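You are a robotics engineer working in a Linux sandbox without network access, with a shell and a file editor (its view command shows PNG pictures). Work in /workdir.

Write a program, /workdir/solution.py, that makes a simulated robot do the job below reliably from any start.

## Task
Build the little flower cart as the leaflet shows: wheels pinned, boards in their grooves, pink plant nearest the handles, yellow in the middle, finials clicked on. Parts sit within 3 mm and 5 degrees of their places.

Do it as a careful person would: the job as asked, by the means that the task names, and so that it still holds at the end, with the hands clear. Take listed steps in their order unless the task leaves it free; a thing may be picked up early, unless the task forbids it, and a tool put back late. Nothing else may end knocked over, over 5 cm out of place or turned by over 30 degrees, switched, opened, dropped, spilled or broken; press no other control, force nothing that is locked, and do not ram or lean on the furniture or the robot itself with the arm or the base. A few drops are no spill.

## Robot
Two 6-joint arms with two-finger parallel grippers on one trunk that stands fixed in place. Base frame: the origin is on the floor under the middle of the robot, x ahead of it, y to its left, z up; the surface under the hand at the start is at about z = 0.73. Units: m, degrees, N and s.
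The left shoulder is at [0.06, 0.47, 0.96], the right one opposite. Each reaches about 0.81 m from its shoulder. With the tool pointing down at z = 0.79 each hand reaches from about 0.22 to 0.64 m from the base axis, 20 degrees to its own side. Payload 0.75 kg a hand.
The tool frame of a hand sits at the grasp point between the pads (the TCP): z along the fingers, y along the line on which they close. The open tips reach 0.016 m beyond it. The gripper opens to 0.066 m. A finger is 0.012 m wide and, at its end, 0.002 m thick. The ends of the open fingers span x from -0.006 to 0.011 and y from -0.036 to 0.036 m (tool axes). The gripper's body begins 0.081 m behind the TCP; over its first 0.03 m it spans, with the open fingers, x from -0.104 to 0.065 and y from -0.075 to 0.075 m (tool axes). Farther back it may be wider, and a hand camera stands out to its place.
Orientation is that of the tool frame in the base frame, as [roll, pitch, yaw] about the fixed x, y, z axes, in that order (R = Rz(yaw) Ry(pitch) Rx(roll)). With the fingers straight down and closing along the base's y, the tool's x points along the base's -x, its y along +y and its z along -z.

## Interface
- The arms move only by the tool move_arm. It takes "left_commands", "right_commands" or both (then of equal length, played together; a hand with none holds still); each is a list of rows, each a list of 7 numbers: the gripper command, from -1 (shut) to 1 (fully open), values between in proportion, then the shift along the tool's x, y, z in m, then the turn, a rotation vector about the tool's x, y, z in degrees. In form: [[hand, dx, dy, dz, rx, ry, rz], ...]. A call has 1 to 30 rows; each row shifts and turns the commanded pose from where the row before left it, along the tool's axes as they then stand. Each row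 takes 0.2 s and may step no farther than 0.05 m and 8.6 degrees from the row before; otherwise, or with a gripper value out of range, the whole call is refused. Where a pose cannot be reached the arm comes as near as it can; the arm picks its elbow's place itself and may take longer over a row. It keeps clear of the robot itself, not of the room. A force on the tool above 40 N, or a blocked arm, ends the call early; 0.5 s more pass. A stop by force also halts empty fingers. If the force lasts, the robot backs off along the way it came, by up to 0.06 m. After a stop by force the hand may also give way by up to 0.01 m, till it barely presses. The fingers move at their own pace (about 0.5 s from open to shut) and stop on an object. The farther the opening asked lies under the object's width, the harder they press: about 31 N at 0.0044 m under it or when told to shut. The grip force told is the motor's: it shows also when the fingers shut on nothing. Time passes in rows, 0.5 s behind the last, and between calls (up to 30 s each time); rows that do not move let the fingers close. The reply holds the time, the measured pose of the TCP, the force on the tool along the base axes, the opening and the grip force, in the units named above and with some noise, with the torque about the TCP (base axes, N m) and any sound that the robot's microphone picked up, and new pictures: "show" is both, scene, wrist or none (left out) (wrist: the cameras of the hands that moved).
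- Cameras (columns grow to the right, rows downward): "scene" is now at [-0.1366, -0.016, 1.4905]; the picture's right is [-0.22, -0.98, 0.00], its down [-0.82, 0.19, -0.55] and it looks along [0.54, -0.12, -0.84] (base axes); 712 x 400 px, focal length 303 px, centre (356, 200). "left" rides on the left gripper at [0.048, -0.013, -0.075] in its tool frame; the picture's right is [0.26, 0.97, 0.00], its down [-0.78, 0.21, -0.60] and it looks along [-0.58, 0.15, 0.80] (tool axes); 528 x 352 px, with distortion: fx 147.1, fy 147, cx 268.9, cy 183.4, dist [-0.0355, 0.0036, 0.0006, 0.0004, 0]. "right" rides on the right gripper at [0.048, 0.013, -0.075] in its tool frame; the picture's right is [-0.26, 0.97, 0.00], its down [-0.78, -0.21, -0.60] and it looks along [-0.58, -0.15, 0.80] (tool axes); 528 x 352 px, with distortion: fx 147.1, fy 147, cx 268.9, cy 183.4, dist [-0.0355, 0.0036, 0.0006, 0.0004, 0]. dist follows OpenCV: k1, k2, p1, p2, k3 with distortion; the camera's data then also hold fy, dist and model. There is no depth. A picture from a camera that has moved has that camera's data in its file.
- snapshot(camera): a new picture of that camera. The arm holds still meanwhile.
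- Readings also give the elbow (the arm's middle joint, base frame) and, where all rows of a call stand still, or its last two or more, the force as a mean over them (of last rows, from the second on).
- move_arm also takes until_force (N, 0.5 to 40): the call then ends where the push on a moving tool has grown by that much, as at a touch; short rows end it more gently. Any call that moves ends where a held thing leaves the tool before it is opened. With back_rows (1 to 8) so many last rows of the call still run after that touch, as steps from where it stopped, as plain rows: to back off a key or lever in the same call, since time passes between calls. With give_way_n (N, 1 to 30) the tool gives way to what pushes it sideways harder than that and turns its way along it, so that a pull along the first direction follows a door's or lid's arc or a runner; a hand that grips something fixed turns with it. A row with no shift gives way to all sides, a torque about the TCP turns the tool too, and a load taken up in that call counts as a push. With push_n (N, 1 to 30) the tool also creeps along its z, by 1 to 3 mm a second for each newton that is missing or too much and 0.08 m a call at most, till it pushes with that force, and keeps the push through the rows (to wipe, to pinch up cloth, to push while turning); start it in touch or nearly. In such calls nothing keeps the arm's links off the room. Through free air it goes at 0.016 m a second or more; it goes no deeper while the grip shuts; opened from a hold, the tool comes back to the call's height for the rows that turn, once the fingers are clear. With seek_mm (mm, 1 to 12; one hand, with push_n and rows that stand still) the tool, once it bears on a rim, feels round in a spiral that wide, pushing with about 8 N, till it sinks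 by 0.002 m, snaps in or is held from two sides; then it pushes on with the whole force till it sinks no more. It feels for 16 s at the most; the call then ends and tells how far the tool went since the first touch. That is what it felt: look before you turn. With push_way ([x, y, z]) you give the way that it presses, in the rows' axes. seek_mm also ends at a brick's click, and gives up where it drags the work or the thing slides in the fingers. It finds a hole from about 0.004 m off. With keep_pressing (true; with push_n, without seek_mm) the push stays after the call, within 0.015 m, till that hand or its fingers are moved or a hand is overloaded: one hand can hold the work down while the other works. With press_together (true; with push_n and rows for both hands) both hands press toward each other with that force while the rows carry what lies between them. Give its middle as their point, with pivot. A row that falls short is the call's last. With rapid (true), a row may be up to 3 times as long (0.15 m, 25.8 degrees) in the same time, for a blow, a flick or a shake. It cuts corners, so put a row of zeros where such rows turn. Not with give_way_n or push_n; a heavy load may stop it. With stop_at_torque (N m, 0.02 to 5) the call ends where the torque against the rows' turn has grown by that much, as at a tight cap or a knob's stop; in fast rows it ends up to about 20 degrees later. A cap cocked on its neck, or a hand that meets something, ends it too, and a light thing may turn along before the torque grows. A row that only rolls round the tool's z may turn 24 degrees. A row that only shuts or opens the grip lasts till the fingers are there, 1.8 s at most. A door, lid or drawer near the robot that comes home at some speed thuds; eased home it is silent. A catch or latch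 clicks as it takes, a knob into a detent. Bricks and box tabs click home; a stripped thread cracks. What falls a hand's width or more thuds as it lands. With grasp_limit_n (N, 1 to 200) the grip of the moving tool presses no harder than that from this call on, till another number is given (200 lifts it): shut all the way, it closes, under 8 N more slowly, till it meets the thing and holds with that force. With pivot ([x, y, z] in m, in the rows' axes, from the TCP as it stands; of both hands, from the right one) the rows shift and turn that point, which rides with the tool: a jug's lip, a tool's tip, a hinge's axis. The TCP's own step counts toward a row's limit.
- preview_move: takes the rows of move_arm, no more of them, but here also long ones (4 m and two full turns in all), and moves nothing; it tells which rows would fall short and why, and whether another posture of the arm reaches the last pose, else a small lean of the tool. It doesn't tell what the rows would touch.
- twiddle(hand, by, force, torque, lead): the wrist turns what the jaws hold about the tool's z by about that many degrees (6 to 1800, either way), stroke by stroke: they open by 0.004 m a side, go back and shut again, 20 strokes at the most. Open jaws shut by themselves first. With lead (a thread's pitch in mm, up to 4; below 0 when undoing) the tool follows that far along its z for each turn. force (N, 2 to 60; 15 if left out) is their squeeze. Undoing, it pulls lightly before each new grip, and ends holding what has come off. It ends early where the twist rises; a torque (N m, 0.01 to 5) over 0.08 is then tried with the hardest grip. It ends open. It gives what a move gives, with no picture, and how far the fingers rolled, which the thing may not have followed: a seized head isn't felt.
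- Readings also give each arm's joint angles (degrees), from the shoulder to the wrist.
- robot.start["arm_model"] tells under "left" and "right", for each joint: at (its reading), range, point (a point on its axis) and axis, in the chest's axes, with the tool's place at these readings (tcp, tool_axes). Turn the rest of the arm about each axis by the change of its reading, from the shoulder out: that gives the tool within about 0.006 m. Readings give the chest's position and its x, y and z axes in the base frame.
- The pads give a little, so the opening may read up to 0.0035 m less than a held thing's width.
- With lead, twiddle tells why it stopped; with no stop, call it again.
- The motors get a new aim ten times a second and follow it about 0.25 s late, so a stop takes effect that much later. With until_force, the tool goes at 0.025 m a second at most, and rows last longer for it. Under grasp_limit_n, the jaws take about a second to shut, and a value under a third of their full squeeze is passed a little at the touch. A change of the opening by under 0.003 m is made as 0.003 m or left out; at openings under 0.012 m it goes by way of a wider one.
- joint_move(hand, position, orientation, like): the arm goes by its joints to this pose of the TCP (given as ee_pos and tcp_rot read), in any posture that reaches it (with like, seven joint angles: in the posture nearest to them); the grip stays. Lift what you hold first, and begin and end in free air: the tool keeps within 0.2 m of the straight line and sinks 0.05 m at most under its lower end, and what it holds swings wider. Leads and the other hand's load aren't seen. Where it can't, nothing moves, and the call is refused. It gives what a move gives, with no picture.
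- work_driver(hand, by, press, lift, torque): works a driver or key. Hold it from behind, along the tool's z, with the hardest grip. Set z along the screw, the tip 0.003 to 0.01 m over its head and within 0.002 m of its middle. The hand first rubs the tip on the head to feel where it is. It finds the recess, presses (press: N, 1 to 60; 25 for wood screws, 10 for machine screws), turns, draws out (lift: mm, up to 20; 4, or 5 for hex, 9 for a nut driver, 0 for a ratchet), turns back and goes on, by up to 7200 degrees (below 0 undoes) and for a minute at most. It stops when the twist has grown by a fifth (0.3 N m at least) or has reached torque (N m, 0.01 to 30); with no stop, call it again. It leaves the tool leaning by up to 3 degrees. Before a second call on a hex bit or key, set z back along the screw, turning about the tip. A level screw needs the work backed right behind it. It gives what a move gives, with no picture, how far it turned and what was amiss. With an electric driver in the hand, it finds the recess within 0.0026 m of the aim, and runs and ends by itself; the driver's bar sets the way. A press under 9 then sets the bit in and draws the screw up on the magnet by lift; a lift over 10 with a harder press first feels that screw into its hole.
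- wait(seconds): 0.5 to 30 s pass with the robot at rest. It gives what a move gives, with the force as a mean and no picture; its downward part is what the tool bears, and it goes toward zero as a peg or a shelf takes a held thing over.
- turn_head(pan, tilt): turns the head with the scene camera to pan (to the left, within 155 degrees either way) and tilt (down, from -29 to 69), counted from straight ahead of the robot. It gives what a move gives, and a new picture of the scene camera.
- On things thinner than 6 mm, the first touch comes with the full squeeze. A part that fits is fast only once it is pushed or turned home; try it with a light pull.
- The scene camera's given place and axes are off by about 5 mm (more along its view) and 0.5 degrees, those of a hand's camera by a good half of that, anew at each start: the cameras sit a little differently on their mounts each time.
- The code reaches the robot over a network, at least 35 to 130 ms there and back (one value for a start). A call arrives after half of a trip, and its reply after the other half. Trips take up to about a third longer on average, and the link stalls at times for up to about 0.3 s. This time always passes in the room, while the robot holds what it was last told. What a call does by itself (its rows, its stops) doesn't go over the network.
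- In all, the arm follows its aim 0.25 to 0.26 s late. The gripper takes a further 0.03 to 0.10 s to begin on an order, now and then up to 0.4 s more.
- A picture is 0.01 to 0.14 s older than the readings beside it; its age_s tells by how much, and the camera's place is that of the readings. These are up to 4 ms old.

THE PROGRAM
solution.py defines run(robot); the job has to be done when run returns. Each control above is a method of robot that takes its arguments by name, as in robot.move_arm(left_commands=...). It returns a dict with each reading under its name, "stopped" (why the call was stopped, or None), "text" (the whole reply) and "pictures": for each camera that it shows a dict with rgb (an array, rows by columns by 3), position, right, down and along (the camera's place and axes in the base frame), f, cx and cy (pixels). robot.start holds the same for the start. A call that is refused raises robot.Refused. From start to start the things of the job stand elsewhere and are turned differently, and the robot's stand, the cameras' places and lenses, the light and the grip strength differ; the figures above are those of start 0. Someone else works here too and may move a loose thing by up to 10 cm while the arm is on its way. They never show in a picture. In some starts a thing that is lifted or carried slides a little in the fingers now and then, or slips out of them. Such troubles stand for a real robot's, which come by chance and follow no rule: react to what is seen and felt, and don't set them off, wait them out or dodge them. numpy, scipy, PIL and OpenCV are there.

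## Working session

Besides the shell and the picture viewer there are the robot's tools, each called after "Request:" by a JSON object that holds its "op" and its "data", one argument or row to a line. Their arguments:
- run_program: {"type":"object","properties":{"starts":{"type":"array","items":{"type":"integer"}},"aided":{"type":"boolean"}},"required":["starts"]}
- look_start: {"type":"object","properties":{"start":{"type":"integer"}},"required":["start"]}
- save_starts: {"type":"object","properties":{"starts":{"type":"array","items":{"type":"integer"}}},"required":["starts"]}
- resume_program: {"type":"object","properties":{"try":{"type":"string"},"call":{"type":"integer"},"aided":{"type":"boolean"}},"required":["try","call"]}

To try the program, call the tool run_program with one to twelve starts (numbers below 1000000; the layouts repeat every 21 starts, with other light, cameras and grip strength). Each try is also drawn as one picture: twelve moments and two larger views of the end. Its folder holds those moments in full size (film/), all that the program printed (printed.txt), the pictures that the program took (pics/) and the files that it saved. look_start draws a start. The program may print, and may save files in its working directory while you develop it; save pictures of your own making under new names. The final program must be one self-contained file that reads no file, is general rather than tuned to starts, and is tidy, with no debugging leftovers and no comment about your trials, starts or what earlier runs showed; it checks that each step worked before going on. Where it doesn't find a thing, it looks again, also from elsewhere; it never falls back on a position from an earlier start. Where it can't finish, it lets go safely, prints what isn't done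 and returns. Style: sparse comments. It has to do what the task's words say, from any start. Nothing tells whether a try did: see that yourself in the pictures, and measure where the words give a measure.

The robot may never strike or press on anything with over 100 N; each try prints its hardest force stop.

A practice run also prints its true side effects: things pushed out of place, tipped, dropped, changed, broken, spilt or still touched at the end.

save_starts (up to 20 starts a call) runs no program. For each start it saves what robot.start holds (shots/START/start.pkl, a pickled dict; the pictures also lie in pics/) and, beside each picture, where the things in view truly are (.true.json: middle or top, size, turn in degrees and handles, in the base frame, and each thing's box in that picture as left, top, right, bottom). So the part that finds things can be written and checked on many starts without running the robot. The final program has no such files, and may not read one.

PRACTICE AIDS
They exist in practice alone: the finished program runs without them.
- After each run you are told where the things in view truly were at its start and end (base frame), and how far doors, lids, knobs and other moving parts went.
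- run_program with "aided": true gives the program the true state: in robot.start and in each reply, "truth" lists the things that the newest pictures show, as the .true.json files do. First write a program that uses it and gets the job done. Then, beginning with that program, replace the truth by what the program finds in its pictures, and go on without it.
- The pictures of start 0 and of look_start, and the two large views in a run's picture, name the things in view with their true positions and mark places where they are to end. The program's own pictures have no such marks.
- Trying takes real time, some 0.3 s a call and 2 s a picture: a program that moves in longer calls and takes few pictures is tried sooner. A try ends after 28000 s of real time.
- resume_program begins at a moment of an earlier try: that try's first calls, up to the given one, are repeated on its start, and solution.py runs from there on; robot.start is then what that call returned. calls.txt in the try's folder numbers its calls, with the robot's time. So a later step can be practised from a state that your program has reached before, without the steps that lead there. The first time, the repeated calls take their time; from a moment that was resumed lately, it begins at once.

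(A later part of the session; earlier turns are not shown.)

Request:
{"op": "run_program", "data": {
  "starts": [24,31,35,38,40,21,43,25,48,28,29,32],
  "aided": true
}}

```text
start 24: the program ran to its end; ended at 102 s after 40 calls; force stops 0; side effects: none; picture: runs/033_start24/film.png
truly, at the start (base frame, m): cart chassis middle [0.363, 0.062, 0.777], turned 80.0 degrees; side board middle [0.346, 0.33, 0.755], turned -82.0 degrees; side board middle [0.395, 0.337, 0.755], turned -82.0 degrees; tail board middle [0.445, 0.344, 0.755], turned -82.0 degrees; cart wheel middle [0.621, -0.067, 0.782], turned -91.0 degrees; canopy pole middle [0.618, -0.177, 0.813], turned -91.0 degrees; cart wheel middle [0.681, -0.068, 0.782], turned -91.0 degrees; linch pin middle [0.515, -0.28, 0.736], turned -179.0 degrees; canopy pole middle [0.678, -0.178, 0.813], turned -91.0 degrees; striped canopy middle [0.591, 0.26, 0.754], turned -104.0 degrees; pink potted plant middle [0.474, -0.136, 0.766], turned 13.0 degrees; yellow potted plant middle [0.386, -0.362, 0.766], turned -170.0 degrees; purple potted plant middle [0.443, -0.217, 0.766], turned -78.0 degrees; ball finial middle [0.506, 0.491, 0.739], turned 143.0 degrees; board rack middle [0.395, 0.337, 0.739], turned -82.0 degrees
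truly, at the end (base frame, m): cart chassis middle [0.363, 0.062, 0.777], turned 80.0 degrees; side board middle [0.346, 0.33, 0.755], turned -82.0 degrees; side board middle [0.395, 0.337, 0.755], turned -82.0 degrees; tail board middle [0.445, 0.344, 0.755], turned -82.0 degrees; cart wheel middle [0.621, -0.067, 0.782], turned -91.0 degrees; linch pin middle [0.563, -0.173, 0.736], turned -98.0 degrees; canopy pole middle [0.618, -0.177, 0.813], turned -91.0 degrees; cart wheel middle [0.681, -0.068, 0.782], turned -91.0 degrees; canopy pole middle [0.678, -0.178, 0.813], turned -91.0 degrees; striped canopy middle [0.591, 0.26, 0.754], turned -104.0 degrees; pink potted plant middle [0.474, -0.136, 0.766], turned 13.0 degrees; yellow potted plant middle [0.386, -0.362, 0.766], turned -170.0 degrees; purple potted plant middle [0.443, -0.217, 0.766], turned -78.0 degrees; ball finial middle [0.506, 0.491, 0.739], turned 143.0 degrees; ball finial middle [0.523, -0.013, 0.739], turned 106.0 degrees; wheel rack middle [0.65, -0.112, 0.743], turned -91.0 degrees
failed .pkl' % i, 'wb'))
                ~~~~~~~~~~~^^^^^^^^^^^^^^^^^^^^^^^^^^^^^^^^^^^^^^^^^^^^^^^^^^^^^
_pickle.PicklingError: Can't pickle <class '<run_path>.Block'>: import of module '<run_path>' failed

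start 31: the program ran to its end; ended at 97 s after 39 calls; force stops 0; side effects: none; picture: runs/033_start31/film.png
truly, at the start (base frame, m): cart chassis middle [0.554, 0.035, 0.777], turned -92.0 degrees; side board middle [0.493, 0.298, 0.755], turned -87.0 degrees; side board middle [0.543, 0.301, 0.755], turned -87.0 degrees; tail board middle [0.593, 0.304, 0.755], turned -87.0 degrees; cart wheel middle [0.593, -0.225, 0.782], turned -103.0 degrees; canopy pole middle [0.569, -0.332, 0.813], turned -103.0 degrees; cart wheel middle [0.652, -0.238, 0.782], turned -103.0 degrees; canopy pole middle [0.628, -0.345, 0.813], turned -103.0 degrees; striped canopy middle [0.72, 0.185, 0.754], turned -90.0 degrees; pink potted plant middle [0.371, -0.079, 0.766], turned 89.0 degrees; yellow potted plant middle [0.353, -0.187, 0.766], turned 82.0 degrees; purple potted plant middle [0.493, -0.296, 0.766], turned 130.0 degrees; ball finial middle [0.313, 0.11, 0.739], turned -128.0 degrees; board rack middle [0.543, 0.301, 0.739], turned -87.0 degrees; wheel rack middle [0.613, -0.275, 0.743], turned -103.0 degrees; column sleeve middle [0.595, -0.435, 0.757], turned -90.0 degrees
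truly, at the end (base frame, m): cart chassis middle [0.554, 0.035, 0.777], turned -92.0 degrees; side board middle [0.493, 0.298, 0.755], turned -87.0 degrees; side board middle [0.543, 0.301, 0.755], turned -87.0 degrees; tail board middle [0.593, 0.304, 0.755], turned -87.0 degrees; cart wheel middle [0.593, -0.225, 0.782], turned -103.0 degrees; linch pin middle [0.58, -0.284, 0.756], turned -103.0 degrees; canopy pole middle [0.569, -0.332, 0.813], turned -103.0 degrees; cart wheel middle [0.652, -0.238, 0.782], turned -103.0 degrees; linch pin middle [0.639, -0.297, 0.756], turned -103.0 degrees; canopy pole middle [0.628, -0.345, 0.813], turned -103.0 degrees; striped canopy middle [0.72, 0.185, 0.754], turned -90.0 degrees; pink potted plant middle [0.371, -0.079, 0.766], turned 89.0 degrees; yellow potted plant middle [0.353, -0.187, 0.766], turned 82.0 degrees; purple potted plant middle [0.493, -0.296, 0.766], turned 130.0 degrees; ball finial middle [0.313, 0.11, 0.739], turned -128.0 degrees; wheel rack middle [0.613, -0.275, 0.743], turned -103.0 degrees
failed .pkl' % i, 'wb'))
                ~~~~~~~~~~~^^^^^^^^^^^^^^^^^^^^^^^^^^^^^^^^^^^^^^^^^^^^^^^^^^^^^
_pickle.PicklingError: Can't pickle <class '<run_path>.Block'>: import of module '<run_path>' failed

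start 35: the program ran to its end; ended at 99 s after 40 calls; force stops 0; side effects: none; picture: runs/033_start35/film.png
truly, at the start (base frame, m): cart chassis middle [0.515, 0.026, 0.777], turned -90.0 degrees; side board middle [0.442, 0.334, 0.755], turned -108.0 degrees; side board middle [0.49, 0.319, 0.755], turned -108.0 degrees; tail board middle [0.537, 0.304, 0.755], turned -108.0 degrees; cart wheel middle [0.53, -0.216, 0.782], turned -94.0 degrees; linch pin middle [0.388, -0.18, 0.736], turned -177.0 degrees; canopy pole middle [0.523, -0.326, 0.813], turned -94.0 degrees; cart wheel middle [0.589, -0.22, 0.782], turned -94.0 degrees; linch pin middle [0.674, -0.155, 0.736], turned 170.0 degrees; canopy pole middle [0.582, -0.33, 0.813], turned -94.0 degrees; striped canopy middle [0.67, 0.185, 0.754], turned -90.0 degrees; pink potted plant middle [0.324, 0.011, 0.766], turned -64.0 degrees; yellow potted plant middle [0.387, -0.434, 0.766], turned 176.0 degrees; purple potted plant middle [0.336, -0.115, 0.766], turned -62.0 degrees; ball finial middle [0.321, 0.089, 0.739], turned 133.0 degrees; wheel rack middle [0.557, -0.263, 0.743], turned -94.0 degrees
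truly, at the end (base frame, m): cart chassis middle [0.515, 0.026, 0.777], turned -90.0 degrees; side board middle [0.442, 0.334, 0.755], turned -108.0 degrees; side board middle [0.49, 0.319, 0.755], turned -108.0 degrees; tail board middle [0.537, 0.304, 0.755], turned -108.0 degrees; cart wheel middle [0.53, -0.216, 0.782], turned -94.0 degrees; linch pin middle [0.388, -0.18, 0.736], turned -177.0 degrees; canopy pole middle [0.523, -0.326, 0.813], turned -94.0 degrees; cart wheel middle [0.589, -0.22, 0.782], turned -94.0 degrees; linch pin middle [0.674, -0.155, 0.736], turned 170.0 degrees; canopy pole middle [0.582, -0.33, 0.813], turned -94.0 degrees; striped canopy middle [0.67, 0.185, 0.754], turned -90.0 degrees; pink potted plant middle [0.324, 0.011, 0.766], turned -64.0 degrees; yellow potted plant middle [0.387, -0.434, 0.766], turned 176.0 degrees; purple potted plant middle [0.336, -0.115, 0.766], turned -62.0 degrees; ball finial middle [0.639, 0.515, 0.739], turned -143.0 degrees; ball finial middle [0.321, 0.089, 0.739], turned 133.0 degrees
failed .pkl' % i, 'wb'))
                ~~~~~~~~~~~^^^^^^^^^^^^^^^^^^^^^^^^^^^^^^^^^^^^^^^^^^^^^^^^^^^^^
_pickle.PicklingError: Can't pickle <class '<run_path>.Block'>: import of module '<run_path>' failed

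start 38: the program ran to its end; ended at 100 s after 39 calls; force stops 0; side effects: none; picture: runs/033_start38/film.png
truly, at the start (base frame, m): cart chassis middle [0.515, 0.026, 0.777], turned -90.0 degrees; side board middle [0.354, 0.279, 0.755], turned -75.0 degrees; side board middle [0.402, 0.292, 0.755], turned -75.0 degrees; tail board middle [0.451, 0.305, 0.755], turned -75.0 degrees; cart wheel middle [0.561, -0.249, 0.782], turned -88.0 degrees; canopy pole middle [0.565, -0.359, 0.813], turned -88.0 degrees; cart wheel middle [0.621, -0.247, 0.782], turned -88.0 degrees; canopy pole middle [0.625, -0.357, 0.813], turned -88.0 degrees; striped canopy middle [0.67, 0.185, 0.754], turned -90.0 degrees; pink potted plant middle [0.277, -0.147, 0.766], turned 115.0 degrees; yellow potted plant middle [0.467, -0.411, 0.766], turned 118.0 degrees; purple potted plant middle [0.472, -0.17, 0.766], turned 88.0 degrees; ball finial middle [0.539, 0.283, 0.739], turned -127.0 degrees; board rack middle [0.402, 0.292, 0.739], turned -75.0 degrees; wheel rack middle [0.592, -0.293, 0.743], turned -88.0 degrees; column sleeve middle [0.545, -0.435, 0.757], turned -90.0 degrees
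truly, at the end (base frame, m): cart chassis middle [0.515, 0.026, 0.777], turned -90.0 degrees; side board middle [0.354, 0.279, 0.755], turned -75.0 degrees; side board middle [0.402, 0.292, 0.755], turned -75.0 degrees; tail board middle [0.451, 0.305, 0.755], turned -75.0 degrees; cart wheel middle [0.561, -0.249, 0.782], turned -88.0 degrees; linch pin middle [0.563, -0.309, 0.756], turned -88.0 degrees; canopy pole middle [0.565, -0.359, 0.813], turned -88.0 degrees; cart wheel middle [0.621, -0.247, 0.782], turned -88.0 degrees; linch pin middle [0.623, -0.307, 0.756], turned -88.0 degrees; canopy pole middle [0.625, -0.357, 0.813], turned -88.0 degrees; striped canopy middle [0.67, 0.185, 0.754], turned -90.0 degrees; pink potted plant middle [0.277, -0.147, 0.766], turned 115.0 degrees; yellow potted plant middle [0.467, -0.411, 0.766], turned 118.0 degrees; purple potted plant middle [0.472, -0.17, 0.766], turned 88.0 degrees; ball finial middle [0.682, 0.372, 0.739], turned 42.0 degrees; ball finial middle [0.539, 0.283, 0.739], turned -127.0 degrees
failed .pkl' % i, 'wb'))
                ~~~~~~~~~~~^^^^^^^^^^^^^^^^^^^^^^^^^^^^^^^^^^^^^^^^^^^^^^^^^^^^^
_pickle.PicklingError: Can't pickle <class '<run_path>.Block'>: import of module '<run_path>' failed

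start 40: the program ran to its end; ended at 90 s after 38 calls; force stops 0; side effects: none; picture: runs/033_start40/film.png
truly, at the start (base frame, m): cart chassis middle [0.411, 0.082, 0.777], turned 33.0 degrees; side board middle [0.423, 0.368, 0.755], turned -99.0 degrees; side board middle [0.472, 0.359, 0.755], turned -99.0 degrees; tail board middle [0.522, 0.351, 0.755], turned -99.0 degrees; cart wheel middle [0.548, -0.21, 0.782], turned -93.0 degrees; canopy pole middle [0.542, -0.32, 0.813], turned -93.0 degrees; cart wheel middle [0.608, -0.214, 0.782], turned -93.0 degrees; canopy pole middle [0.601, -0.324, 0.813], turned -93.0 degrees; striped canopy middle [0.67, 0.185, 0.754], turned -90.0 degrees; pink potted plant middle [0.342, -0.248, 0.766], turned -172.0 degrees; yellow potted plant middle [0.345, -0.312, 0.766], turned 88.0 degrees; purple potted plant middle [0.378, -0.156, 0.766], turned 85.0 degrees; candelabra foot middle [0.505, -0.715, 0.789], turned -90.0 degrees; drip pan middle [0.45, -0.845, 0.736], turned -90.0 degrees; flower dish middle [0.475, -0.55, 0.738], turned -90.0 degrees; drip pan middle [0.45, -0.927, 0.736], turned -90.0 degrees
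truly, at the end (base frame, m): cart chassis middle [0.411, 0.082, 0.777], turned 33.0 degrees; side board middle [0.423, 0.368, 0.755], turned -99.0 degrees; side board middle [0.472, 0.359, 0.755], turned -99.0 degrees; tail board middle [0.522, 0.351, 0.755], turned -99.0 degrees; cart wheel middle [0.548, -0.21, 0.782], turned -93.0 degrees; linch pin middle [0.574, -0.122, 0.736], turned 84.0 degrees; canopy pole middle [0.542, -0.32, 0.813], turned -93.0 degrees; cart wheel middle [0.608, -0.214, 0.782], turned -93.0 degrees; canopy pole middle [0.601, -0.324, 0.813], turned -93.0 degrees; striped canopy middle [0.67, 0.185, 0.754], turned -90.0 degrees; pink potted plant middle [0.342, -0.248, 0.766], turned -172.0 degrees; yellow potted plant middle [0.345, -0.312, 0.766], turned 88.0 degrees; purple potted plant middle [0.378, -0.156, 0.766], turned 85.0 degrees; ball finial middle [0.701, 0.426, 0.739], turned -39.0 degrees; ball finial middle [0.722, 0.381, 0.739], turned 152.0 degrees; wheel rack middle [0.575, -0.257, 0.743], turned -93.0 degrees
failed .pkl' % i, 'wb'))
                ~~~~~~~~~~~^^^^^^^^^^^^^^^^^^^^^^^^^^^^^^^^^^^^^^^^^^^^^^^^^^^^^
_pickle.PicklingError: Can't pickle <class '<run_path>.Block'>: import of module '<run_path>' failed

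start 21: the program ran to its end; ended at 94 s after 39 calls; force stops 0; side effects: none; picture: runs/033_start21/film.png
truly, at the start (base frame, m): cart chassis middle [0.443, 0.02, 0.777], turned 89.0 degrees; side board middle [0.423, 0.309, 0.755], turned -87.0 degrees; side board middle [0.473, 0.312, 0.755], turned -87.0 degrees; tail board middle [0.523, 0.315, 0.755], turned -87.0 degrees; cart wheel middle [0.552, -0.227, 0.782], turned -88.0 degrees; canopy pole middle [0.556, -0.337, 0.813], turned -88.0 degrees; cart wheel middle [0.612, -0.224, 0.782], turned -88.0 degrees; canopy pole middle [0.616, -0.334, 0.813], turned -88.0 degrees; striped canopy middle [0.625, 0.213, 0.754], turned -93.0 degrees; pink potted plant middle [0.468, -0.198, 0.766], turned -85.0 degrees; yellow potted plant middle [0.32, -0.331, 0.766], turned -66.0 degrees; purple potted plant middle [0.36, -0.244, 0.766], turned 62.0 degrees; ball finial middle [0.597, 0.478, 0.739], turned -61.0 degrees; ball finial middle [0.607, 0.045, 0.739], turned 159.0 degrees; board rack middle [0.473, 0.312, 0.739], turned -87.0 degrees; wheel rack middle [0.584, -0.27, 0.743], turned -88.0 degrees
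truly, at the end (base frame, m): cart chassis middle [0.443, 0.02, 0.777], turned 89.0 degrees; side board middle [0.423, 0.309, 0.755], turned -87.0 degrees; side board middle [0.473, 0.312, 0.755], turned -87.0 degrees; tail board middle [0.523, 0.315, 0.755], turned -87.0 degrees; cart wheel middle [0.552, -0.227, 0.782], turned -88.0 degrees; linch pin middle [0.554, -0.287, 0.756], turned -88.0 degrees; canopy pole middle [0.556, -0.337, 0.813], turned -88.0 degrees; cart wheel middle [0.612, -0.224, 0.782], turned -88.0 degrees; linch pin middle [0.614, -0.284, 0.756], turned -88.0 degrees; canopy pole middle [0.616, -0.334, 0.813], turned -88.0 degrees; striped canopy middle [0.625, 0.213, 0.754], turned -93.0 degrees; pink potted plant middle [0.468, -0.198, 0.766], turned -85.0 degrees; yellow potted plant middle [0.32, -0.331, 0.766], turned -66.0 degrees; purple potted plant middle [0.36, -0.244, 0.766], turned 62.0 degrees; ball finial middle [0.607, 0.045, 0.739], turned 159.0 degrees; wheel rack middle [0.584, -0.27, 0.743], turned -88.0 degrees
failed .pkl' % i, 'wb'))
                ~~~~~~~~~~~^^^^^^^^^^^^^^^^^^^^^^^^^^^^^^^^^^^^^^^^^^^^^^^^^^^^^
_pickle.PicklingError: Can't pickle <class '<run_path>.Block'>: import of module '<run_path>' failed

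start 43: the program ran to its end; ended at 99 s after 39 calls; force stops 0; side effects: none; picture: runs/033_start43/film.png
truly, at the start (base frame, m): cart chassis middle [0.512, 0.028, 0.777], turned -90.0 degrees; side board middle [0.473, 0.294, 0.755], turned -88.0 degrees; side board middle [0.523, 0.296, 0.755], turned -88.0 degrees; tail board middle [0.573, 0.298, 0.755], turned -88.0 degrees; cart wheel middle [0.606, -0.206, 0.782], turned -112.0 degrees; linch pin middle [0.584, -0.262, 0.756], turned -112.0 degrees; canopy pole middle [0.565, -0.308, 0.813], turned -112.0 degrees; cart wheel middle [0.662, -0.228, 0.782], turned -112.0 degrees; canopy pole middle [0.621, -0.33, 0.813], turned -112.0 degrees; striped canopy middle [0.67, 0.185, 0.754], turned -90.0 degrees; pink potted plant middle [0.362, -0.104, 0.766], turned 44.0 degrees; yellow potted plant middle [0.32, -0.336, 0.766], turned 90.0 degrees; purple potted plant middle [0.324, -0.193, 0.766], turned -1.0 degrees; ball finial middle [0.388, 0.384, 0.739], turned 123.0 degrees; ball finial middle [0.649, 0.417, 0.739], turned -56.0 degrees; column sleeve middle [0.545, -0.435, 0.757], turned -90.0 degrees
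truly, at the end (base frame, m): cart chassis middle [0.512, 0.028, 0.777], turned -90.0 degrees; side board middle [0.473, 0.294, 0.755], turned -88.0 degrees; side board middle [0.523, 0.296, 0.755], turned -88.0 degrees; tail board middle [0.573, 0.298, 0.755], turned -88.0 degrees; cart wheel middle [0.606, -0.206, 0.782], turned -112.0 degrees; linch pin middle [0.584, -0.262, 0.756], turned -112.0 degrees; canopy pole middle [0.565, -0.308, 0.813], turned -112.0 degrees; cart wheel middle [0.662, -0.228, 0.782], turned -112.0 degrees; linch pin middle [0.639, -0.284, 0.756], turned -112.0 degrees; canopy pole middle [0.621, -0.33, 0.813], turned -112.0 degrees; striped canopy middle [0.67, 0.185, 0.754], turned -90.0 degrees; pink potted plant middle [0.362, -0.104, 0.766], turned 44.0 degrees; yellow potted plant middle [0.32, -0.336, 0.766], turned 90.0 degrees; purple potted plant middle [0.324, -0.193, 0.766], turned -1.0 degrees; ball finial middle [0.388, 0.384, 0.739], turned 123.0 degrees; ball finial middle [0.649, 0.417, 0.739], turned -56.0 degrees
failed .pkl' % i, 'wb'))
                ~~~~~~~~~~~^^^^^^^^^^^^^^^^^^^^^^^^^^^^^^^^^^^^^^^^^^^^^^^^^^^^^
_pickle.PicklingError: Can't pickle <class '<run_path>.Block'>: import of module '<run_path>' failed

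start 25: the program ran to its end; ended at 101 s after 40 calls; force stops 0; side effects: none; picture: runs/033_start25/film.png
truly, at the start (base frame, m): cart chassis middle [0.34, 0.04, 0.777], turned -73.0 degrees; side board middle [0.347, 0.327, 0.755], turned -91.0 degrees; side board middle [0.397, 0.325, 0.755], turned -91.0 degrees; tail board middle [0.447, 0.324, 0.755], turned -91.0 degrees; cart wheel middle [0.616, -0.214, 0.782], turned -117.0 degrees; canopy pole middle [0.566, -0.312, 0.813], turned -117.0 degrees; cart wheel middle [0.67, -0.242, 0.782], turned -117.0 degrees; canopy pole middle [0.62, -0.339, 0.813], turned -117.0 degrees; striped canopy middle [0.598, 0.217, 0.754], turned -78.0 degrees; pink potted plant middle [0.583, 0.033, 0.766], turned 100.0 degrees; yellow potted plant middle [0.34, -0.259, 0.766], turned -6.0 degrees; purple potted plant middle [0.477, -0.276, 0.766], turned -2.0 degrees; candelabra foot middle [0.505, -0.715, 0.789], turned -90.0 degrees; drip pan middle [0.45, -0.845, 0.736], turned -90.0 degrees; flower dish middle [0.475, -0.55, 0.738], turned -90.0 degrees; drip pan middle [0.45, -0.927, 0.736], turned -90.0 degrees
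truly, at the end (base frame, m): cart chassis middle [0.34, 0.04, 0.777], turned -73.0 degrees; side board middle [0.347, 0.327, 0.755], turned -91.0 degrees; side board middle [0.397, 0.325, 0.755], turned -91.0 degrees; tail board middle [0.447, 0.324, 0.755], turned -91.0 degrees; cart wheel middle [0.616, -0.214, 0.782], turned -117.0 degrees; linch pin middle [0.589, -0.268, 0.756], turned -117.0 degrees; canopy pole middle [0.566, -0.312, 0.813], turned -117.0 degrees; cart wheel middle [0.67, -0.242, 0.782], turned -117.0 degrees; linch pin middle [0.642, -0.295, 0.756], turned -117.0 degrees; canopy pole middle [0.62, -0.339, 0.813], turned -117.0 degrees; striped canopy middle [0.598, 0.217, 0.754], turned -78.0 degrees; pink potted plant middle [0.583, 0.033, 0.766], turned 100.0 degrees; yellow potted plant middle [0.34, -0.259, 0.766], turned -6.0 degrees; purple potted plant middle [0.477, -0.276, 0.766], turned -2.0 degrees; ball finial middle [0.671, 0.378, 0.739], turned 37.0 degrees; wheel rack middle [0.623, -0.268, 0.743], turned -117.0 degrees
failed .pkl' % i, 'wb'))
                ~~~~~~~~~~~^^^^^^^^^^^^^^^^^^^^^^^^^^^^^^^^^^^^^^^^^^^^^^^^^^^^^
_pickle.PicklingError: Can't pickle <class '<run_path>.Block'>: import of module '<run_path>' failed

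start 48: the program ran to its end; ended at 96 s after 40 calls; force stops 0; side effects: none; picture: runs/033_start48/film.png
truly, at the start (base frame, m): cart chassis middle [0.434, 0.073, 0.777], turned -90.0 degrees; side board middle [0.371, 0.382, 0.755], turned -127.0 degrees; side board middle [0.412, 0.352, 0.755], turned -127.0 degrees; tail board middle [0.452, 0.322, 0.755], turned -127.0 degrees; cart wheel middle [0.587, -0.213, 0.782], turned -73.0 degrees; canopy pole middle [0.619, -0.318, 0.813], turned -73.0 degrees; cart wheel middle [0.645, -0.195, 0.782], turned -73.0 degrees; canopy pole middle [0.676, -0.301, 0.813], turned -73.0 degrees; striped canopy middle [0.648, 0.175, 0.754], turned -87.0 degrees; pink potted plant middle [0.416, -0.116, 0.766], turned 127.0 degrees; yellow potted plant middle [0.373, -0.379, 0.766], turned -90.0 degrees; purple potted plant middle [0.257, -0.159, 0.766], turned -69.0 degrees; ball finial middle [0.65, 0.489, 0.739], turned 151.0 degrees; ball finial middle [0.559, -0.089, 0.739], turned 37.0 degrees; board rack middle [0.412, 0.352, 0.739], turned -127.0 degrees
truly, at the end (base frame, m): cart chassis middle [0.434, 0.073, 0.777], turned -90.0 degrees; side board middle [0.371, 0.382, 0.755], turned -127.0 degrees; side board middle [0.412, 0.352, 0.755], turned -127.0 degrees; tail board middle [0.452, 0.322, 0.755], turned -127.0 degrees; cart wheel middle [0.587, -0.213, 0.782], turned -73.0 degrees; linch pin middle [0.604, -0.27, 0.756], turned -73.0 degrees; canopy pole middle [0.619, -0.318, 0.813], turned -73.0 degrees; cart wheel middle [0.645, -0.195, 0.782], turned -73.0 degrees; linch pin middle [0.662, -0.253, 0.756], turned -73.0 degrees; canopy pole middle [0.676,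 -0.301, 0.813], turned -73.0 degrees; striped canopy middle [0.648, 0.175, 0.754], turned -87.0 degrees; pink potted plant middle [0.416, -0.116, 0.766], turned 127.0 degrees; yellow potted plant middle [0.373, -0.379, 0.766], turned -90.0 degrees; purple potted plant middle [0.257, -0.159, 0.766], turned -69.0 degrees; ball finial middle [0.65, 0.489, 0.739], turned 151.0 degrees; ball finial middle [0.559, -0.089, 0.739], turned 37.0 degrees
failed .pkl' % i, 'wb'))
                ~~~~~~~~~~~^^^^^^^^^^^^^^^^^^^^^^^^^^^^^^^^^^^^^^^^^^^^^^^^^^^^^
_pickle.PicklingError: Can't pickle <class '<run_path>.Block'>: import of module '<run_path>' failed

start 28: the program ran to its end; ended at 97 s after 38 calls; force stops 0; side effects: none; picture: runs/033_start28/film.png
truly, at the start (base frame, m): cart chassis middle [0.503, 0.069, 0.777], turned -91.0 degrees; side board middle [0.336, 0.399, 0.755], turned -102.0 degrees; side board middle [0.385, 0.389, 0.755], turned -102.0 degrees; tail board middle [0.434, 0.378, 0.755], turned -102.0 degrees; cart wheel middle [0.528, -0.179, 0.782], turned -57.0 degrees; canopy pole middle [0.587, -0.271, 0.813], turned -57.0 degrees; cart wheel middle [0.578, -0.146, 0.782], turned -57.0 degrees; canopy pole middle [0.638, -0.238, 0.813], turned -57.0 degrees; striped canopy middle [0.67, 0.235, 0.754], turned -90.0 degrees; pink potted plant middle [0.336, 0.016, 0.766], turned -122.0 degrees; yellow potted plant middle [0.321, -0.238, 0.766], turned -143.0 degrees; purple potted plant middle [0.326, -0.137, 0.766], turned -34.0 degrees; ball finial middle [0.439, 0.532, 0.739], turned -175.0 degrees; ball finial middle [0.64, 0.388, 0.739], turned -147.0 degrees; drip pan middle [0.45, -0.795, 0.736], turned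 -90.0 degrees; candelabra foot middle [0.505, -0.665, 0.789], turned -90.0 degrees
truly, at the end (base frame, m): cart chassis middle [0.503, 0.069, 0.777], turned -91.0 degrees; side board middle [0.336, 0.399, 0.755], turned -102.0 degrees; side board middle [0.385, 0.389, 0.755], turned -102.0 degrees; tail board middle [0.434, 0.378, 0.755], turned -102.0 degrees; cart wheel middle [0.528, -0.179, 0.782], turned -57.0 degrees; linch pin middle [0.56, -0.229, 0.756], turned -57.0 degrees; canopy pole middle [0.587, -0.271, 0.813], turned -57.0 degrees; cart wheel middle [0.578, -0.146, 0.782], turned -57.0 degrees; linch pin middle [0.61, -0.196, 0.756], turned -57.0 degrees; canopy pole middle [0.638, -0.238, 0.813], turned -57.0 degrees; striped canopy middle [0.67, 0.235, 0.754], turned -90.0 degrees; pink potted plant middle [0.336, 0.016, 0.766], turned -122.0 degrees; yellow potted plant middle [0.321, -0.238, 0.766], turned -143.0 degrees; purple potted plant middle [0.326, -0.137, 0.766], turned -34.0 degrees; ball finial middle [0.439, 0.532, 0.739], turned -175.0 degrees; ball finial middle [0.64, 0.388, 0.739], turned -147.0 degrees
failed .pkl' % i, 'wb'))
                ~~~~~~~~~~~^^^^^^^^^^^^^^^^^^^^^^^^^^^^^^^^^^^^^^^^^^^^^^^^^^^^^
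_pickle.PicklingError: Can't pickle <class '<run_path>.Block'>: import of module '<run_path>' failed

start 29: the program ran to its end; ended at 99 s after 41 calls; force stops 0; side effects: none; picture: runs/033_start29/film.png
truly, at the start (base frame, m): cart chassis middle [0.453, 0.061, 0.777], turned 34.0 degrees; side board middle [0.51, 0.381, 0.755], turned -94.0 degrees; side board middle [0.56, 0.378, 0.755], turned -94.0 degrees; tail board middle [0.61, 0.375, 0.755], turned -94.0 degrees; cart wheel middle [0.585, -0.164, 0.782], turned -85.0 degrees; canopy pole middle [0.595, -0.273, 0.813], turned -85.0 degrees; cart wheel middle [0.645, -0.158, 0.782], turned -85.0 degrees; canopy pole middle [0.655, -0.268, 0.813], turned -85.0 degrees; striped canopy middle [0.712, 0.172, 0.754], turned -90.0 degrees; pink potted plant middle [0.51, -0.242, 0.766], turned 177.0 degrees; yellow potted plant middle [0.516, -0.36, 0.766], turned -127.0 degrees; purple potted plant middle [0.404, -0.315, 0.766], turned -61.0 degrees; ball finial middle [0.367, 0.395, 0.739], turned 101.0 degrees; ball finial middle [0.403, 0.351, 0.739], turned 92.0 degrees; board rack middle [0.56, 0.378, 0.739], turned -94.0 degrees; wheel rack middle [0.619, -0.206, 0.743], turned -85.0 degrees
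truly, at the end (base frame, m): cart chassis middle [0.453, 0.061, 0.777], turned 34.0 degrees; side board middle [0.51, 0.381, 0.755], turned -94.0 degrees; side board middle [0.56, 0.378, 0.755], turned -94.0 degrees; tail board middle [0.61, 0.375, 0.755], turned -94.0 degrees; cart wheel middle [0.585, -0.164, 0.782], turned -85.0 degrees; linch pin middle [0.59, -0.223, 0.756], turned -85.0 degrees; canopy pole middle [0.595, -0.273, 0.813], turned -85.0 degrees; cart wheel middle [0.645, -0.158, 0.782], turned -85.0 degrees; linch pin middle [0.65, -0.218, 0.756], turned -85.0 degrees; canopy pole middle [0.655, -0.268, 0.813], turned -85.0 degrees; striped canopy middle [0.712, 0.172, 0.754], turned -90.0 degrees; pink potted plant middle [0.51, -0.242, 0.766], turned 177.0 degrees; yellow potted plant middle [0.516, -0.36, 0.766], turned -127.0 degrees; purple potted plant middle [0.404, -0.315, 0.766], turned -61.0 degrees; ball finial middle [0.367, 0.395, 0.739], turned 101.0 degrees; ball finial middle [0.403, 0.351, 0.739], turned 92.0 degrees
failed .pkl' % i, 'wb'))
                ~~~~~~~~~~~^^^^^^^^^^^^^^^^^^^^^^^^^^^^^^^^^^^^^^^^^^^^^^^^^^^^^
_pickle.PicklingError: Can't pickle <class '<run_path>.Block'>: import of module '<run_path>' failed

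start 32: the program ran to its end; ended at 90 s after 38 calls; force stops 0; side effects: none; picture: runs/033_start32/film.png
truly, at the start (base frame, m): cart chassis middle [0.509, 0.03, 0.777], turned -89.0 degrees; side board middle [0.471, 0.286, 0.755], turned -82.0 degrees; side board middle [0.52, 0.293, 0.755], turned -82.0 degrees; tail board middle [0.57, 0.3, 0.755], turned -82.0 degrees; cart wheel middle [0.559, -0.205, 0.782], turned -87.0 degrees; linch pin middle [0.478, -0.161, 0.736], turned -179.0 degrees; canopy pole middle [0.565, -0.315, 0.813], turned -87.0 degrees; cart wheel middle [0.618, -0.202, 0.782], turned -87.0 degrees; canopy pole middle [0.625, -0.312, 0.813], turned -87.0 degrees; striped canopy middle [0.67, 0.185, 0.754], turned -90.0 degrees; pink potted plant middle [0.361, 0.029, 0.766], turned -98.0 degrees; yellow potted plant middle [0.381, -0.165, 0.766], turned 118.0 degrees; purple potted plant middle [0.422, -0.373, 0.766], turned -39.0 degrees; ball finial middle [0.343, 0.25, 0.739], turned -165.0 degrees; candelabra foot middle [0.505, -0.715, 0.789], turned -90.0 degrees; drip pan middle [0.45, -0.845, 0.736], turned -90.0 degrees
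truly, at the end (base frame, m): cart chassis middle [0.509, 0.03, 0.777], turned -89.0 degrees; side board middle [0.471, 0.286, 0.755], turned -82.0 degrees; side board middle [0.52, 0.293, 0.755], turned -82.0 degrees; tail board middle [0.57, 0.3, 0.755], turned -82.0 degrees; cart wheel middle [0.559, -0.205, 0.782], turned -87.0 degrees; linch pin middle [0.478, -0.161, 0.736], turned -179.0 degrees; canopy pole middle [0.565, -0.315, 0.813], turned -87.0 degrees; cart wheel middle [0.618, -0.202, 0.782], turned -87.0 degrees; linch pin middle [0.622, -0.262, 0.756], turned -87.0 degrees; canopy pole middle [0.625, -0.312, 0.813], turned -87.0 degrees; striped canopy middle [0.67, 0.185, 0.754], turned -90.0 degrees; pink potted plant middle [0.361, 0.029, 0.766], turned -98.0 degrees; yellow potted plant middle [0.381, -0.165, 0.766], turned 118.0 degrees; purple potted plant middle [0.422, -0.373, 0.766], turned -39.0 degrees; ball finial middle [0.343, 0.25, 0.739], turned -165.0 degrees; wheel rack middle [0.591, -0.249, 0.743], turned -87.0 degrees
failed .pkl' % i, 'wb'))
                ~~~~~~~~~~~^^^^^^^^^^^^^^^^^^^^^^^^^^^^^^^^^^^^^^^^^^^^^^^^^^^^^
_pickle.PicklingError: Can't pickle <class '<run_path>.Block'>: import of module '<run_path>' failed
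```

```bash
cd /workdir; cat dev/wrap.py; cat dev/build.py; grep -n "class Block" -A14 dev/20_solid.py; grep -n strangers dev/*.py
```

```text
# ======================================================================== development only
import pickle, time, os, sys, traceback, glob
from PIL import Image
import warnings; warnings.simplefilter('ignore')
class Spy:
    Refused = Exception
    def __init__(s, robot, n=0): s.robot, s.n, s.start, s.t, s.Refused, s.truth = robot, n, robot.start, 0, robot.Refused, {}
    def __getattr__(s, name):
        if name.startswith('__'): raise AttributeError(name)
        def call(**k):
            r = getattr(s.robot, name)(**k); s.n += 1; s.t = r.get('time', s.t)
            if name == 'snapshot' and r.get('truth'): spot(r['truth'])
            if r.get('stopped'): note('STOP', r['stopped'])
            snd = [l for l in r.get('text', '').split('\n') if 'sound' in l.lower() or 'heard' in l.lower() or 'microphone' in l.lower()]
            if snd: note('SOUND', snd)
            return r
        return call
    def __getstate__(s): return {'n': s.n}
TRUTH = []; KNOWN = {}; JOB = [None]
def spot(truth):
    TRUTH.append((SPY.n, truth))
    for t in truth:
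        if 'centre' not in t: continue
        c = np.array(t['centre']); old = KNOWN.setdefault(t['name'], [])
        if any(np.linalg.norm(c - o) < 0.006 for o in old): continue
        held = JOB[0] and any(a.load and np.linalg.norm(a.load.middle() - c) < 0.03 for a in JOB[0].arms)
        placed = JOB[0] and any(p.found() and np.linalg.norm(p.middle() - c) < 0.015 for p in JOB[0].parts + JOB[0].racks)
        if old and not held and not placed: note('TRUTH', t['name'], mm(c), t.get('yaw'))
        old.append(c)
SPY = None; T0 = time.process_time()
def note(*a): print('#%d %.0fs' % (SPY.n, SPY.t), *a, file=LOGF, flush=True)
def show(T): return '[%.1f %.1f %.1f | %.1f %.1f %.1f]' % (*T[:3, 3] * 1000, *Rotation.from_matrix(T[:3, :3]).as_euler('xyz', degrees=True))
def mm(v): return np.array2string(np.asarray(v) * 1000, precision=1, suppress_small=True, separator=',').replace(' ', '').replace('\n', '')
def traced(cls, name, after):
    f = getattr(cls, name)
    @functools.wraps(f)
    def g(self, *a, **k):
        r = f(self, *a, **k); after(r, self, *a, **k); return r
    setattr(cls, name, g)
def before(cls, name, pre):
    f = getattr(cls, name)
    @functools.wraps(f)
    def g(self, *a, **k):
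        pre(self, *a, **k); return f(self, *a, **k)
    setattr(cls, name, g)
CUR = {'sight': None}
def flush():
    s = CUR['sight']; CUR['sight'] = None
    if s is None: return
    print('  @%d %s:' % (s.n, s.camera.name), ' '.join(s.lines), file=LOGF, flush=True)
    sc = 2; im = cv2.resize(s.view.rgb.clip(0, 255).astype(np.uint8), None, fx=sc, fy=sc, interpolation=cv2.INTER_CUBIC)
    for uv, nn, res in s.Es:
        for k, (p, n) in enumerate(zip(uv, nn)):
            t = np.array([n[1], -n[0]]) * 0.5; a = ((p + 0.5 - t) * sc - 0.5) * 16; b = ((p + 0.5 + t) * sc - 0.5) * 16
            col = (0, 255, 255) if res is None else ((0, 255, 0) if abs(res[k]) < 0.5 else (255, 255, 0) if abs(res[k]) < 1.0 else (255, 0, 255))
            cv2.line(im, tuple(int(x) for x in a), tuple(int(x) for x in b), col, 1, cv2.LINE_AA, 4)
    Image.fromarray(im[::-1, ::-1] if s.camera.name != 'scene' else im).save('o%04d.jpg' % s.n, quality=88)
def new_sight(r, self, arm=None):
    flush(); r.n, r.lines, r.Es = SPY.n, [], []; CUR['sight'] = r
    if SAVE_STATES: pickle.dump(pack(self), open('s%04d.pkl' % SPY.n, 'wb'))
FITS = []
traced(Fit, 'run', lambda r, f, *a: FITS.append(f))
before(Sight, 'fit', lambda s, *a, **k: FITS.clear())
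def on_fit(found, s, *things, doubting=()):
    if not FITS or not hasattr(s, 'lines'): return
    f = FITS[-1]
    if len(FITS) > 1:
        took = f.good.any() and f.match > FITS[0].match + 0.05 + 2 / FITS[0].seen and f.score > 1.15 * FITS[0].score + 2
        s.lines.append('{%s %.2f>%.2f}' % ('BOLD' if took else 'no', FITS[0].match, f.match)); f = f if took else FITS[0]
    if things[0].name == 'finger': s.lines.append('f%.2f' % f.match)
    else:
        for k, t in enumerate(things):
            s.lines.append('%s%s %.2f/%.0f~%.1f' % ('' if f.good[k] else '!', t.name.replace(' rack', 'R').split()[0][:6], f.matches[k], f.edges.seen[k], 1000 * np.linalg.norm(f.y[6 * k + 6:6 * k + 9] - (carried(f.cam, f.bodies[f.wanted[k]][1]) @ f.y[:6])[:3])))
        s.lines.append(';')
    if f.seen > 2:
        uv = f.pixels(f.y)[0]
        for k in range(len(things)):
            m = f.edges.owner == k; s.Es.append((uv[m], f.edges.normal[m], np.where(f.like > 0.04, f.miss, 9)[m] if f.good[k] else None))
traced(Eyes, 'sight', new_sight); traced(Sight, 'fit', on_fit)
traced(Sight, 'presence', lambda r, s, t: s.lines.append('(%s %.2f)' % (t.name.split()[0][:6], r)) if hasattr(s, 'lines') else 0)
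before(Job, 'recover', lambda s: (flush(), note('RECOVER', LASTT[0])))
LASTT = ['']
def _t(s, m): Exception.__init__(s, m); LASTT[0] = m
Trouble.__init__ = _t
traced(Eyes, 'find', lambda r, s, part, *a, **k: note('find', part.name, r and show(part.pose())))
before(Job, 'grip', lambda s, m: (flush(), note('TAKE', m.part.name, m.arm.side, 'cost %.1f g%d skew %d' % (m.cost, m.g, m.grasp.skew), show(m.part.pose()), 'tilt %.0f %.0f' % tuple(angle(x.tools[m.g, t][:3, 2], -EZ) for x, t in zip((m.source, m.target), m.picks)))))
traced(Arm, 'jaws', lambda r, a, gap, **k: note('gap %.1f' % (a.gap * 1000)) if gap == 0 else 0)
traced(Arm, 'glide', lambda r, a, T, *x, **k: note('glide', a.side[0], 'miss', mm(a.miss(T, PAD)), 'F', np.round(a.reply[a.side + '_ft_force']).astype(int).tolist()) if VERBOSE else 0)
traced(Fitting, 'measure', lambda r, s, t=False: (flush(), note('touch' if t else 'measure', mm(s.shifts - s.out * s.slot.depth), 'doubt %.2f' % (s.doubt() * 1000) if not t else '')))
traced(Fitting, 'release', lambda r, s: (flush(), note('RELEASED', s.slot.name, mm(s.shifts), show(s.part.T))))
traced(Fitting, 'watch', lambda r, s: note('watch', len(s.cameras), '%.0f' % (1000 * np.linalg.norm(s.cameras[-1].camera.pose()[:3, 3] - s.part.middle()))))
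traced(Arm, 'press', lambda r, a, q, n: note('press', a.side[0], n, mm(a.miss(a.tool(q), PAD)), a.reply[a.side + '_ft_force'], mm(a.gap)))
before(Part, 'level', lambda s: note('tipped', show(s.T)) if angle(s.T[:3, 2], EZ) > 0.7 else 0)
class Pack(pickle.Pickler):
    def persistent_id(s, o): return NAMES.get(id(o))
class Unpack(pickle.Unpickler):
    def persistent_load(s, k): return SHARED[k] if k != 'robot' else SPY
SHARED = {k: v for k, v in list(globals().items()) if isinstance(v, (Shape, type)) and getattr(v, '__module__', __name__) == Shape.__module__}
SHARED.update({'F%d' % i: v for i, v in enumerate(FINGERS)}); SHARED.update({'P' + k: v for k, v in PLANTS.items()}); SHARED.update({'K' + k: v for k, v in KINDS.items()})
SHARED.update({'G%s%d' % (k, i): g for k, v in KINDS.items() for i, g in enumerate(v.grasps)})
NAMES = {id(v): k for k, v in SHARED.items()}
def pack(job):
    import io
    def enc(o):
        if id(o) in NAMES: return ('@', NAMES[id(o)])
        if o is SPY: return ('@', 'robot')
        if isinstance(o, View): return ('@', 'view', o.f, o.c, o.dist, o.size)
        if isinstance(o, Kind): return ('@', 'none')
        if type(o).__name__ in SHARED and not isinstance(o, type):
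            if id(o) not in objs:
                objs[id(o)] = None; objs[id(o)] = (type(o).__name__, {k: enc(v) for k, v in vars(o).items() if k not in ('reply',)})
            return ('@', 'obj', id(o))
        if isinstance(o, list): return [enc(x) for x in o]
        if isinstance(o, dict): return {k: enc(v) for k, v in o.items()}
        return o
    objs = {}; root = enc(job); return root, objs
def unpack(data):
    SHARED.setdefault("Gmissing", None)
    root, objs = data; made = {k: object.__new__(SHARED[v[0]]) for k, v in objs.items()}
    def dec(o):
        if isinstance(o, tuple) and len(o) > 1 and isinstance(o[0], str) and o[0] == '@':
            if o[1] == 'obj': return made[o[2]]
            if o[1] == 'view': v = object.__new__(View); v.f, v.c, v.dist, v.size = o[2:]; return v
            return SPY if o[1] == 'robot' else None if o[1] == 'none' else SHARED.get(o[1])
        if isinstance(o, list): return [dec(x) for x in o]
        if isinstance(o, dict): return {k: dec(v) for k, v in o.items()}
        return o
    for k, v in objs.items(): made[k].__dict__.update(dec(v[1]))
    for o in made.values():
        if type(o).__name__ == 'Part' and o.kind is None: o.kind = KINDS[o.name]
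    return dec(root)
def upgrade(job):
    new = leaflet_steps()
    for a, b in zip(new, job.slots): a.part, a.fast = b.part, b.fast
    for p in job.parts + job.racks: p.__dict__.setdefault('last_seen', None); p.__dict__.setdefault('dropped', False)
    job.slots = new; d = job.__dict__; d.setdefault('checked', False); d['tugged'] = d['tugged'] if np.ndim(d.get('tugged')) else np.zeros(3); job.world.__dict__.setdefault('berth', 0.015); job.world.__dict__.setdefault('strangers', []); d.setdefault('surveyed', job.cart.found())
    d.setdefault('station', job.cart.pose() if job.cart.found() and job.cart.T[0, 3] < 0.39 else None)
class Enough(BaseException): pass
def step_index(job):
    words, action = next(job.undone(), ('', None))
    if action is None: return 19
    if isinstance(action, functools.partial): return 2 + job.slots.index(action.args[0])
    return {'survey': 0, 'bring_cart': 1, 'click_finials': 17, 'put_rack_back': 18, 'check': 18}[action.__name__]
DONE = set()
def on_step(job, *a):
    i = step_index(job); flush()
    if i not in DONE:
        DONE.add(i); note('STEP', i, 'cpu %.0f' % (time.process_time() - T0))
        if SAVE_CK: pickle.dump((SPY.n, i, pack(job)), open('ck%02d.pkl' % i, 'wb'))
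    if i > LAST: raise Enough()
SAVE_CK = True
for name in ('survey', 'bring_cart', 'fill', 'click_finials', 'put_rack_back', 'check'): before(Job, name, on_step)
traced(Eyes, 'sits', lambda r, s, p, *a: (flush(), note('SITS', p.name, r)))
real_run = run
def run(robot):
    global SPY, LOGF, Job
    LOGF = open('log.txt', 'w'); SPY = Spy(robot, RESUME[0] if RESUME else 0)
    if RESUME:
        job = unpack(RESUME[2]); upgrade(job)
        if HOOK: HOOK(job)
    else: job = Job(SPY)
    JOB[0] = job; Job = lambda robot: job
    try:
        real_run(SPY); flush(); note('END', step_index(job), [(s.name[:4], mm(offset(s.T, inv(job.cart.pose()) @ s.part.pose())[:3])) for s in job.slots if s.filled() and job.cart.found()])
    except Enough: print('ended at step', step_index(job))
    except Exception:
        flush(); note(traceback.format_exc()); print('failed', traceback.format_exc()[-200:])
    pickle.dump(TRUTH, open('truth.pkl', 'wb'))
"""build.py [final] [last=N] [resume=RUN:STEP] [verbose=1] [hook=file] [states=1]"""
import sys,glob,pickle,base64,zlib
o=dict(a.split('=') if '=' in a else (a,1) for a in sys.argv[1:])
src=''.join(open(f).read() for f in sorted(glob.glob('/workdir/dev/[0-9][0-9]_*.py')))
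if 'final' not in o:
    src+=open('/workdir/dev/wrap.py').read()+'\nLAST=%s; VERBOSE=%s; SAVE_STATES=%s; RESUME=HOOK=None\n'%(o.get('last',99),o.get('verbose',0),o.get('states',0))
    if 'resume' in o:
        r,s=o['resume'].split(':'); f=glob.glob(f'/workdir/runs/{r}*/ck{int(s):02d}.pkl')[0]; b=open(f,'rb').read()
        print(f,'call',pickle.loads(b)[0]); src+='import base64,zlib\nRESUME=pickle.loads(zlib.decompress(base64.b64decode(%r)))\n'%base64.b64encode(zlib.compress(b))
    if 'hook' in o: src+=open(o['hook']).read()
compile(src,'solution.py','exec'); open('/workdir/solution.py','w').write(src)
14:class Block:
15-    """Joins two rectangles (z, x0, x1, y0, y1). `cuts` are solids taken out of it."""
16-
17-    def __init__(self, colour, near, far, T=np.eye(4), cuts=(), edges=True):
18-        self.colour, self.cuts, self.edges = colour, cuts, edges
19-        self.hull = put(T, np.array([(s[1 + i], s[3 + j], s[0]) for s in (near, far) for i in (0, 1) for j in (0, 1)]) * MM)
20-        quads = self.hull[FACES]
21-        normals = unit(cross(quads[:, 0] - quads[:, 3], quads[:, 1] - quads[:, 2]))
22-        self.normals = normals * np.sign((normals * (quads.mean(1) - self.hull.mean(0))).sum(1))[:, None]
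23-        self.levels = (self.normals * quads[:, 0]).sum(1)
24-
25-    def creases(self, step):
26-        return [stretch(self.hull[i], self.hull[j], step) for i, j in RIBS]
27-
28-    def contours(self, eye, step):
dev/40_world.py:26:        self.strangers, self.snaps, self.berth = [], 0, 0.015
dev/45_search.py:149:    def strangers(self):
dev/55_plan.py:61:        self.bodies += [*more, *((shape, pose()) for shape in (BEYOND, *world.strangers)), *(() if alone else world.links(arm))]
dev/60_eyes.py:140:                self.world.strangers = [s for s in self.world.strangers if s.distance(part.middle()[None])[0] > 0.005]
dev/60_eyes.py:169:        self.world.strangers = Search(sight).strangers()
dev/70_job.py:139:        return [(t.shape, t.pose()) for t in things] + [(shape, pose()) for shape in self.world.strangers]
dev/off.py:90:    job.surveyed=True; job.world.strangers=[Shape([box(UNKNOWN,(527,600),np.array((-480,-424))+100*(s==5),(730,800))])]
dev/wrap.py:137:    job.slots = new; d = job.__dict__; d.setdefault('checked', False); d['tugged'] = d['tugged'] if np.ndim(d.get('tugged')) else np.zeros(3); job.world.__dict__.setdefault('berth', 0.015); job.world.__dict__.setdefault('strangers', []); d.setdefault('surveyed', job.cart.found())
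```

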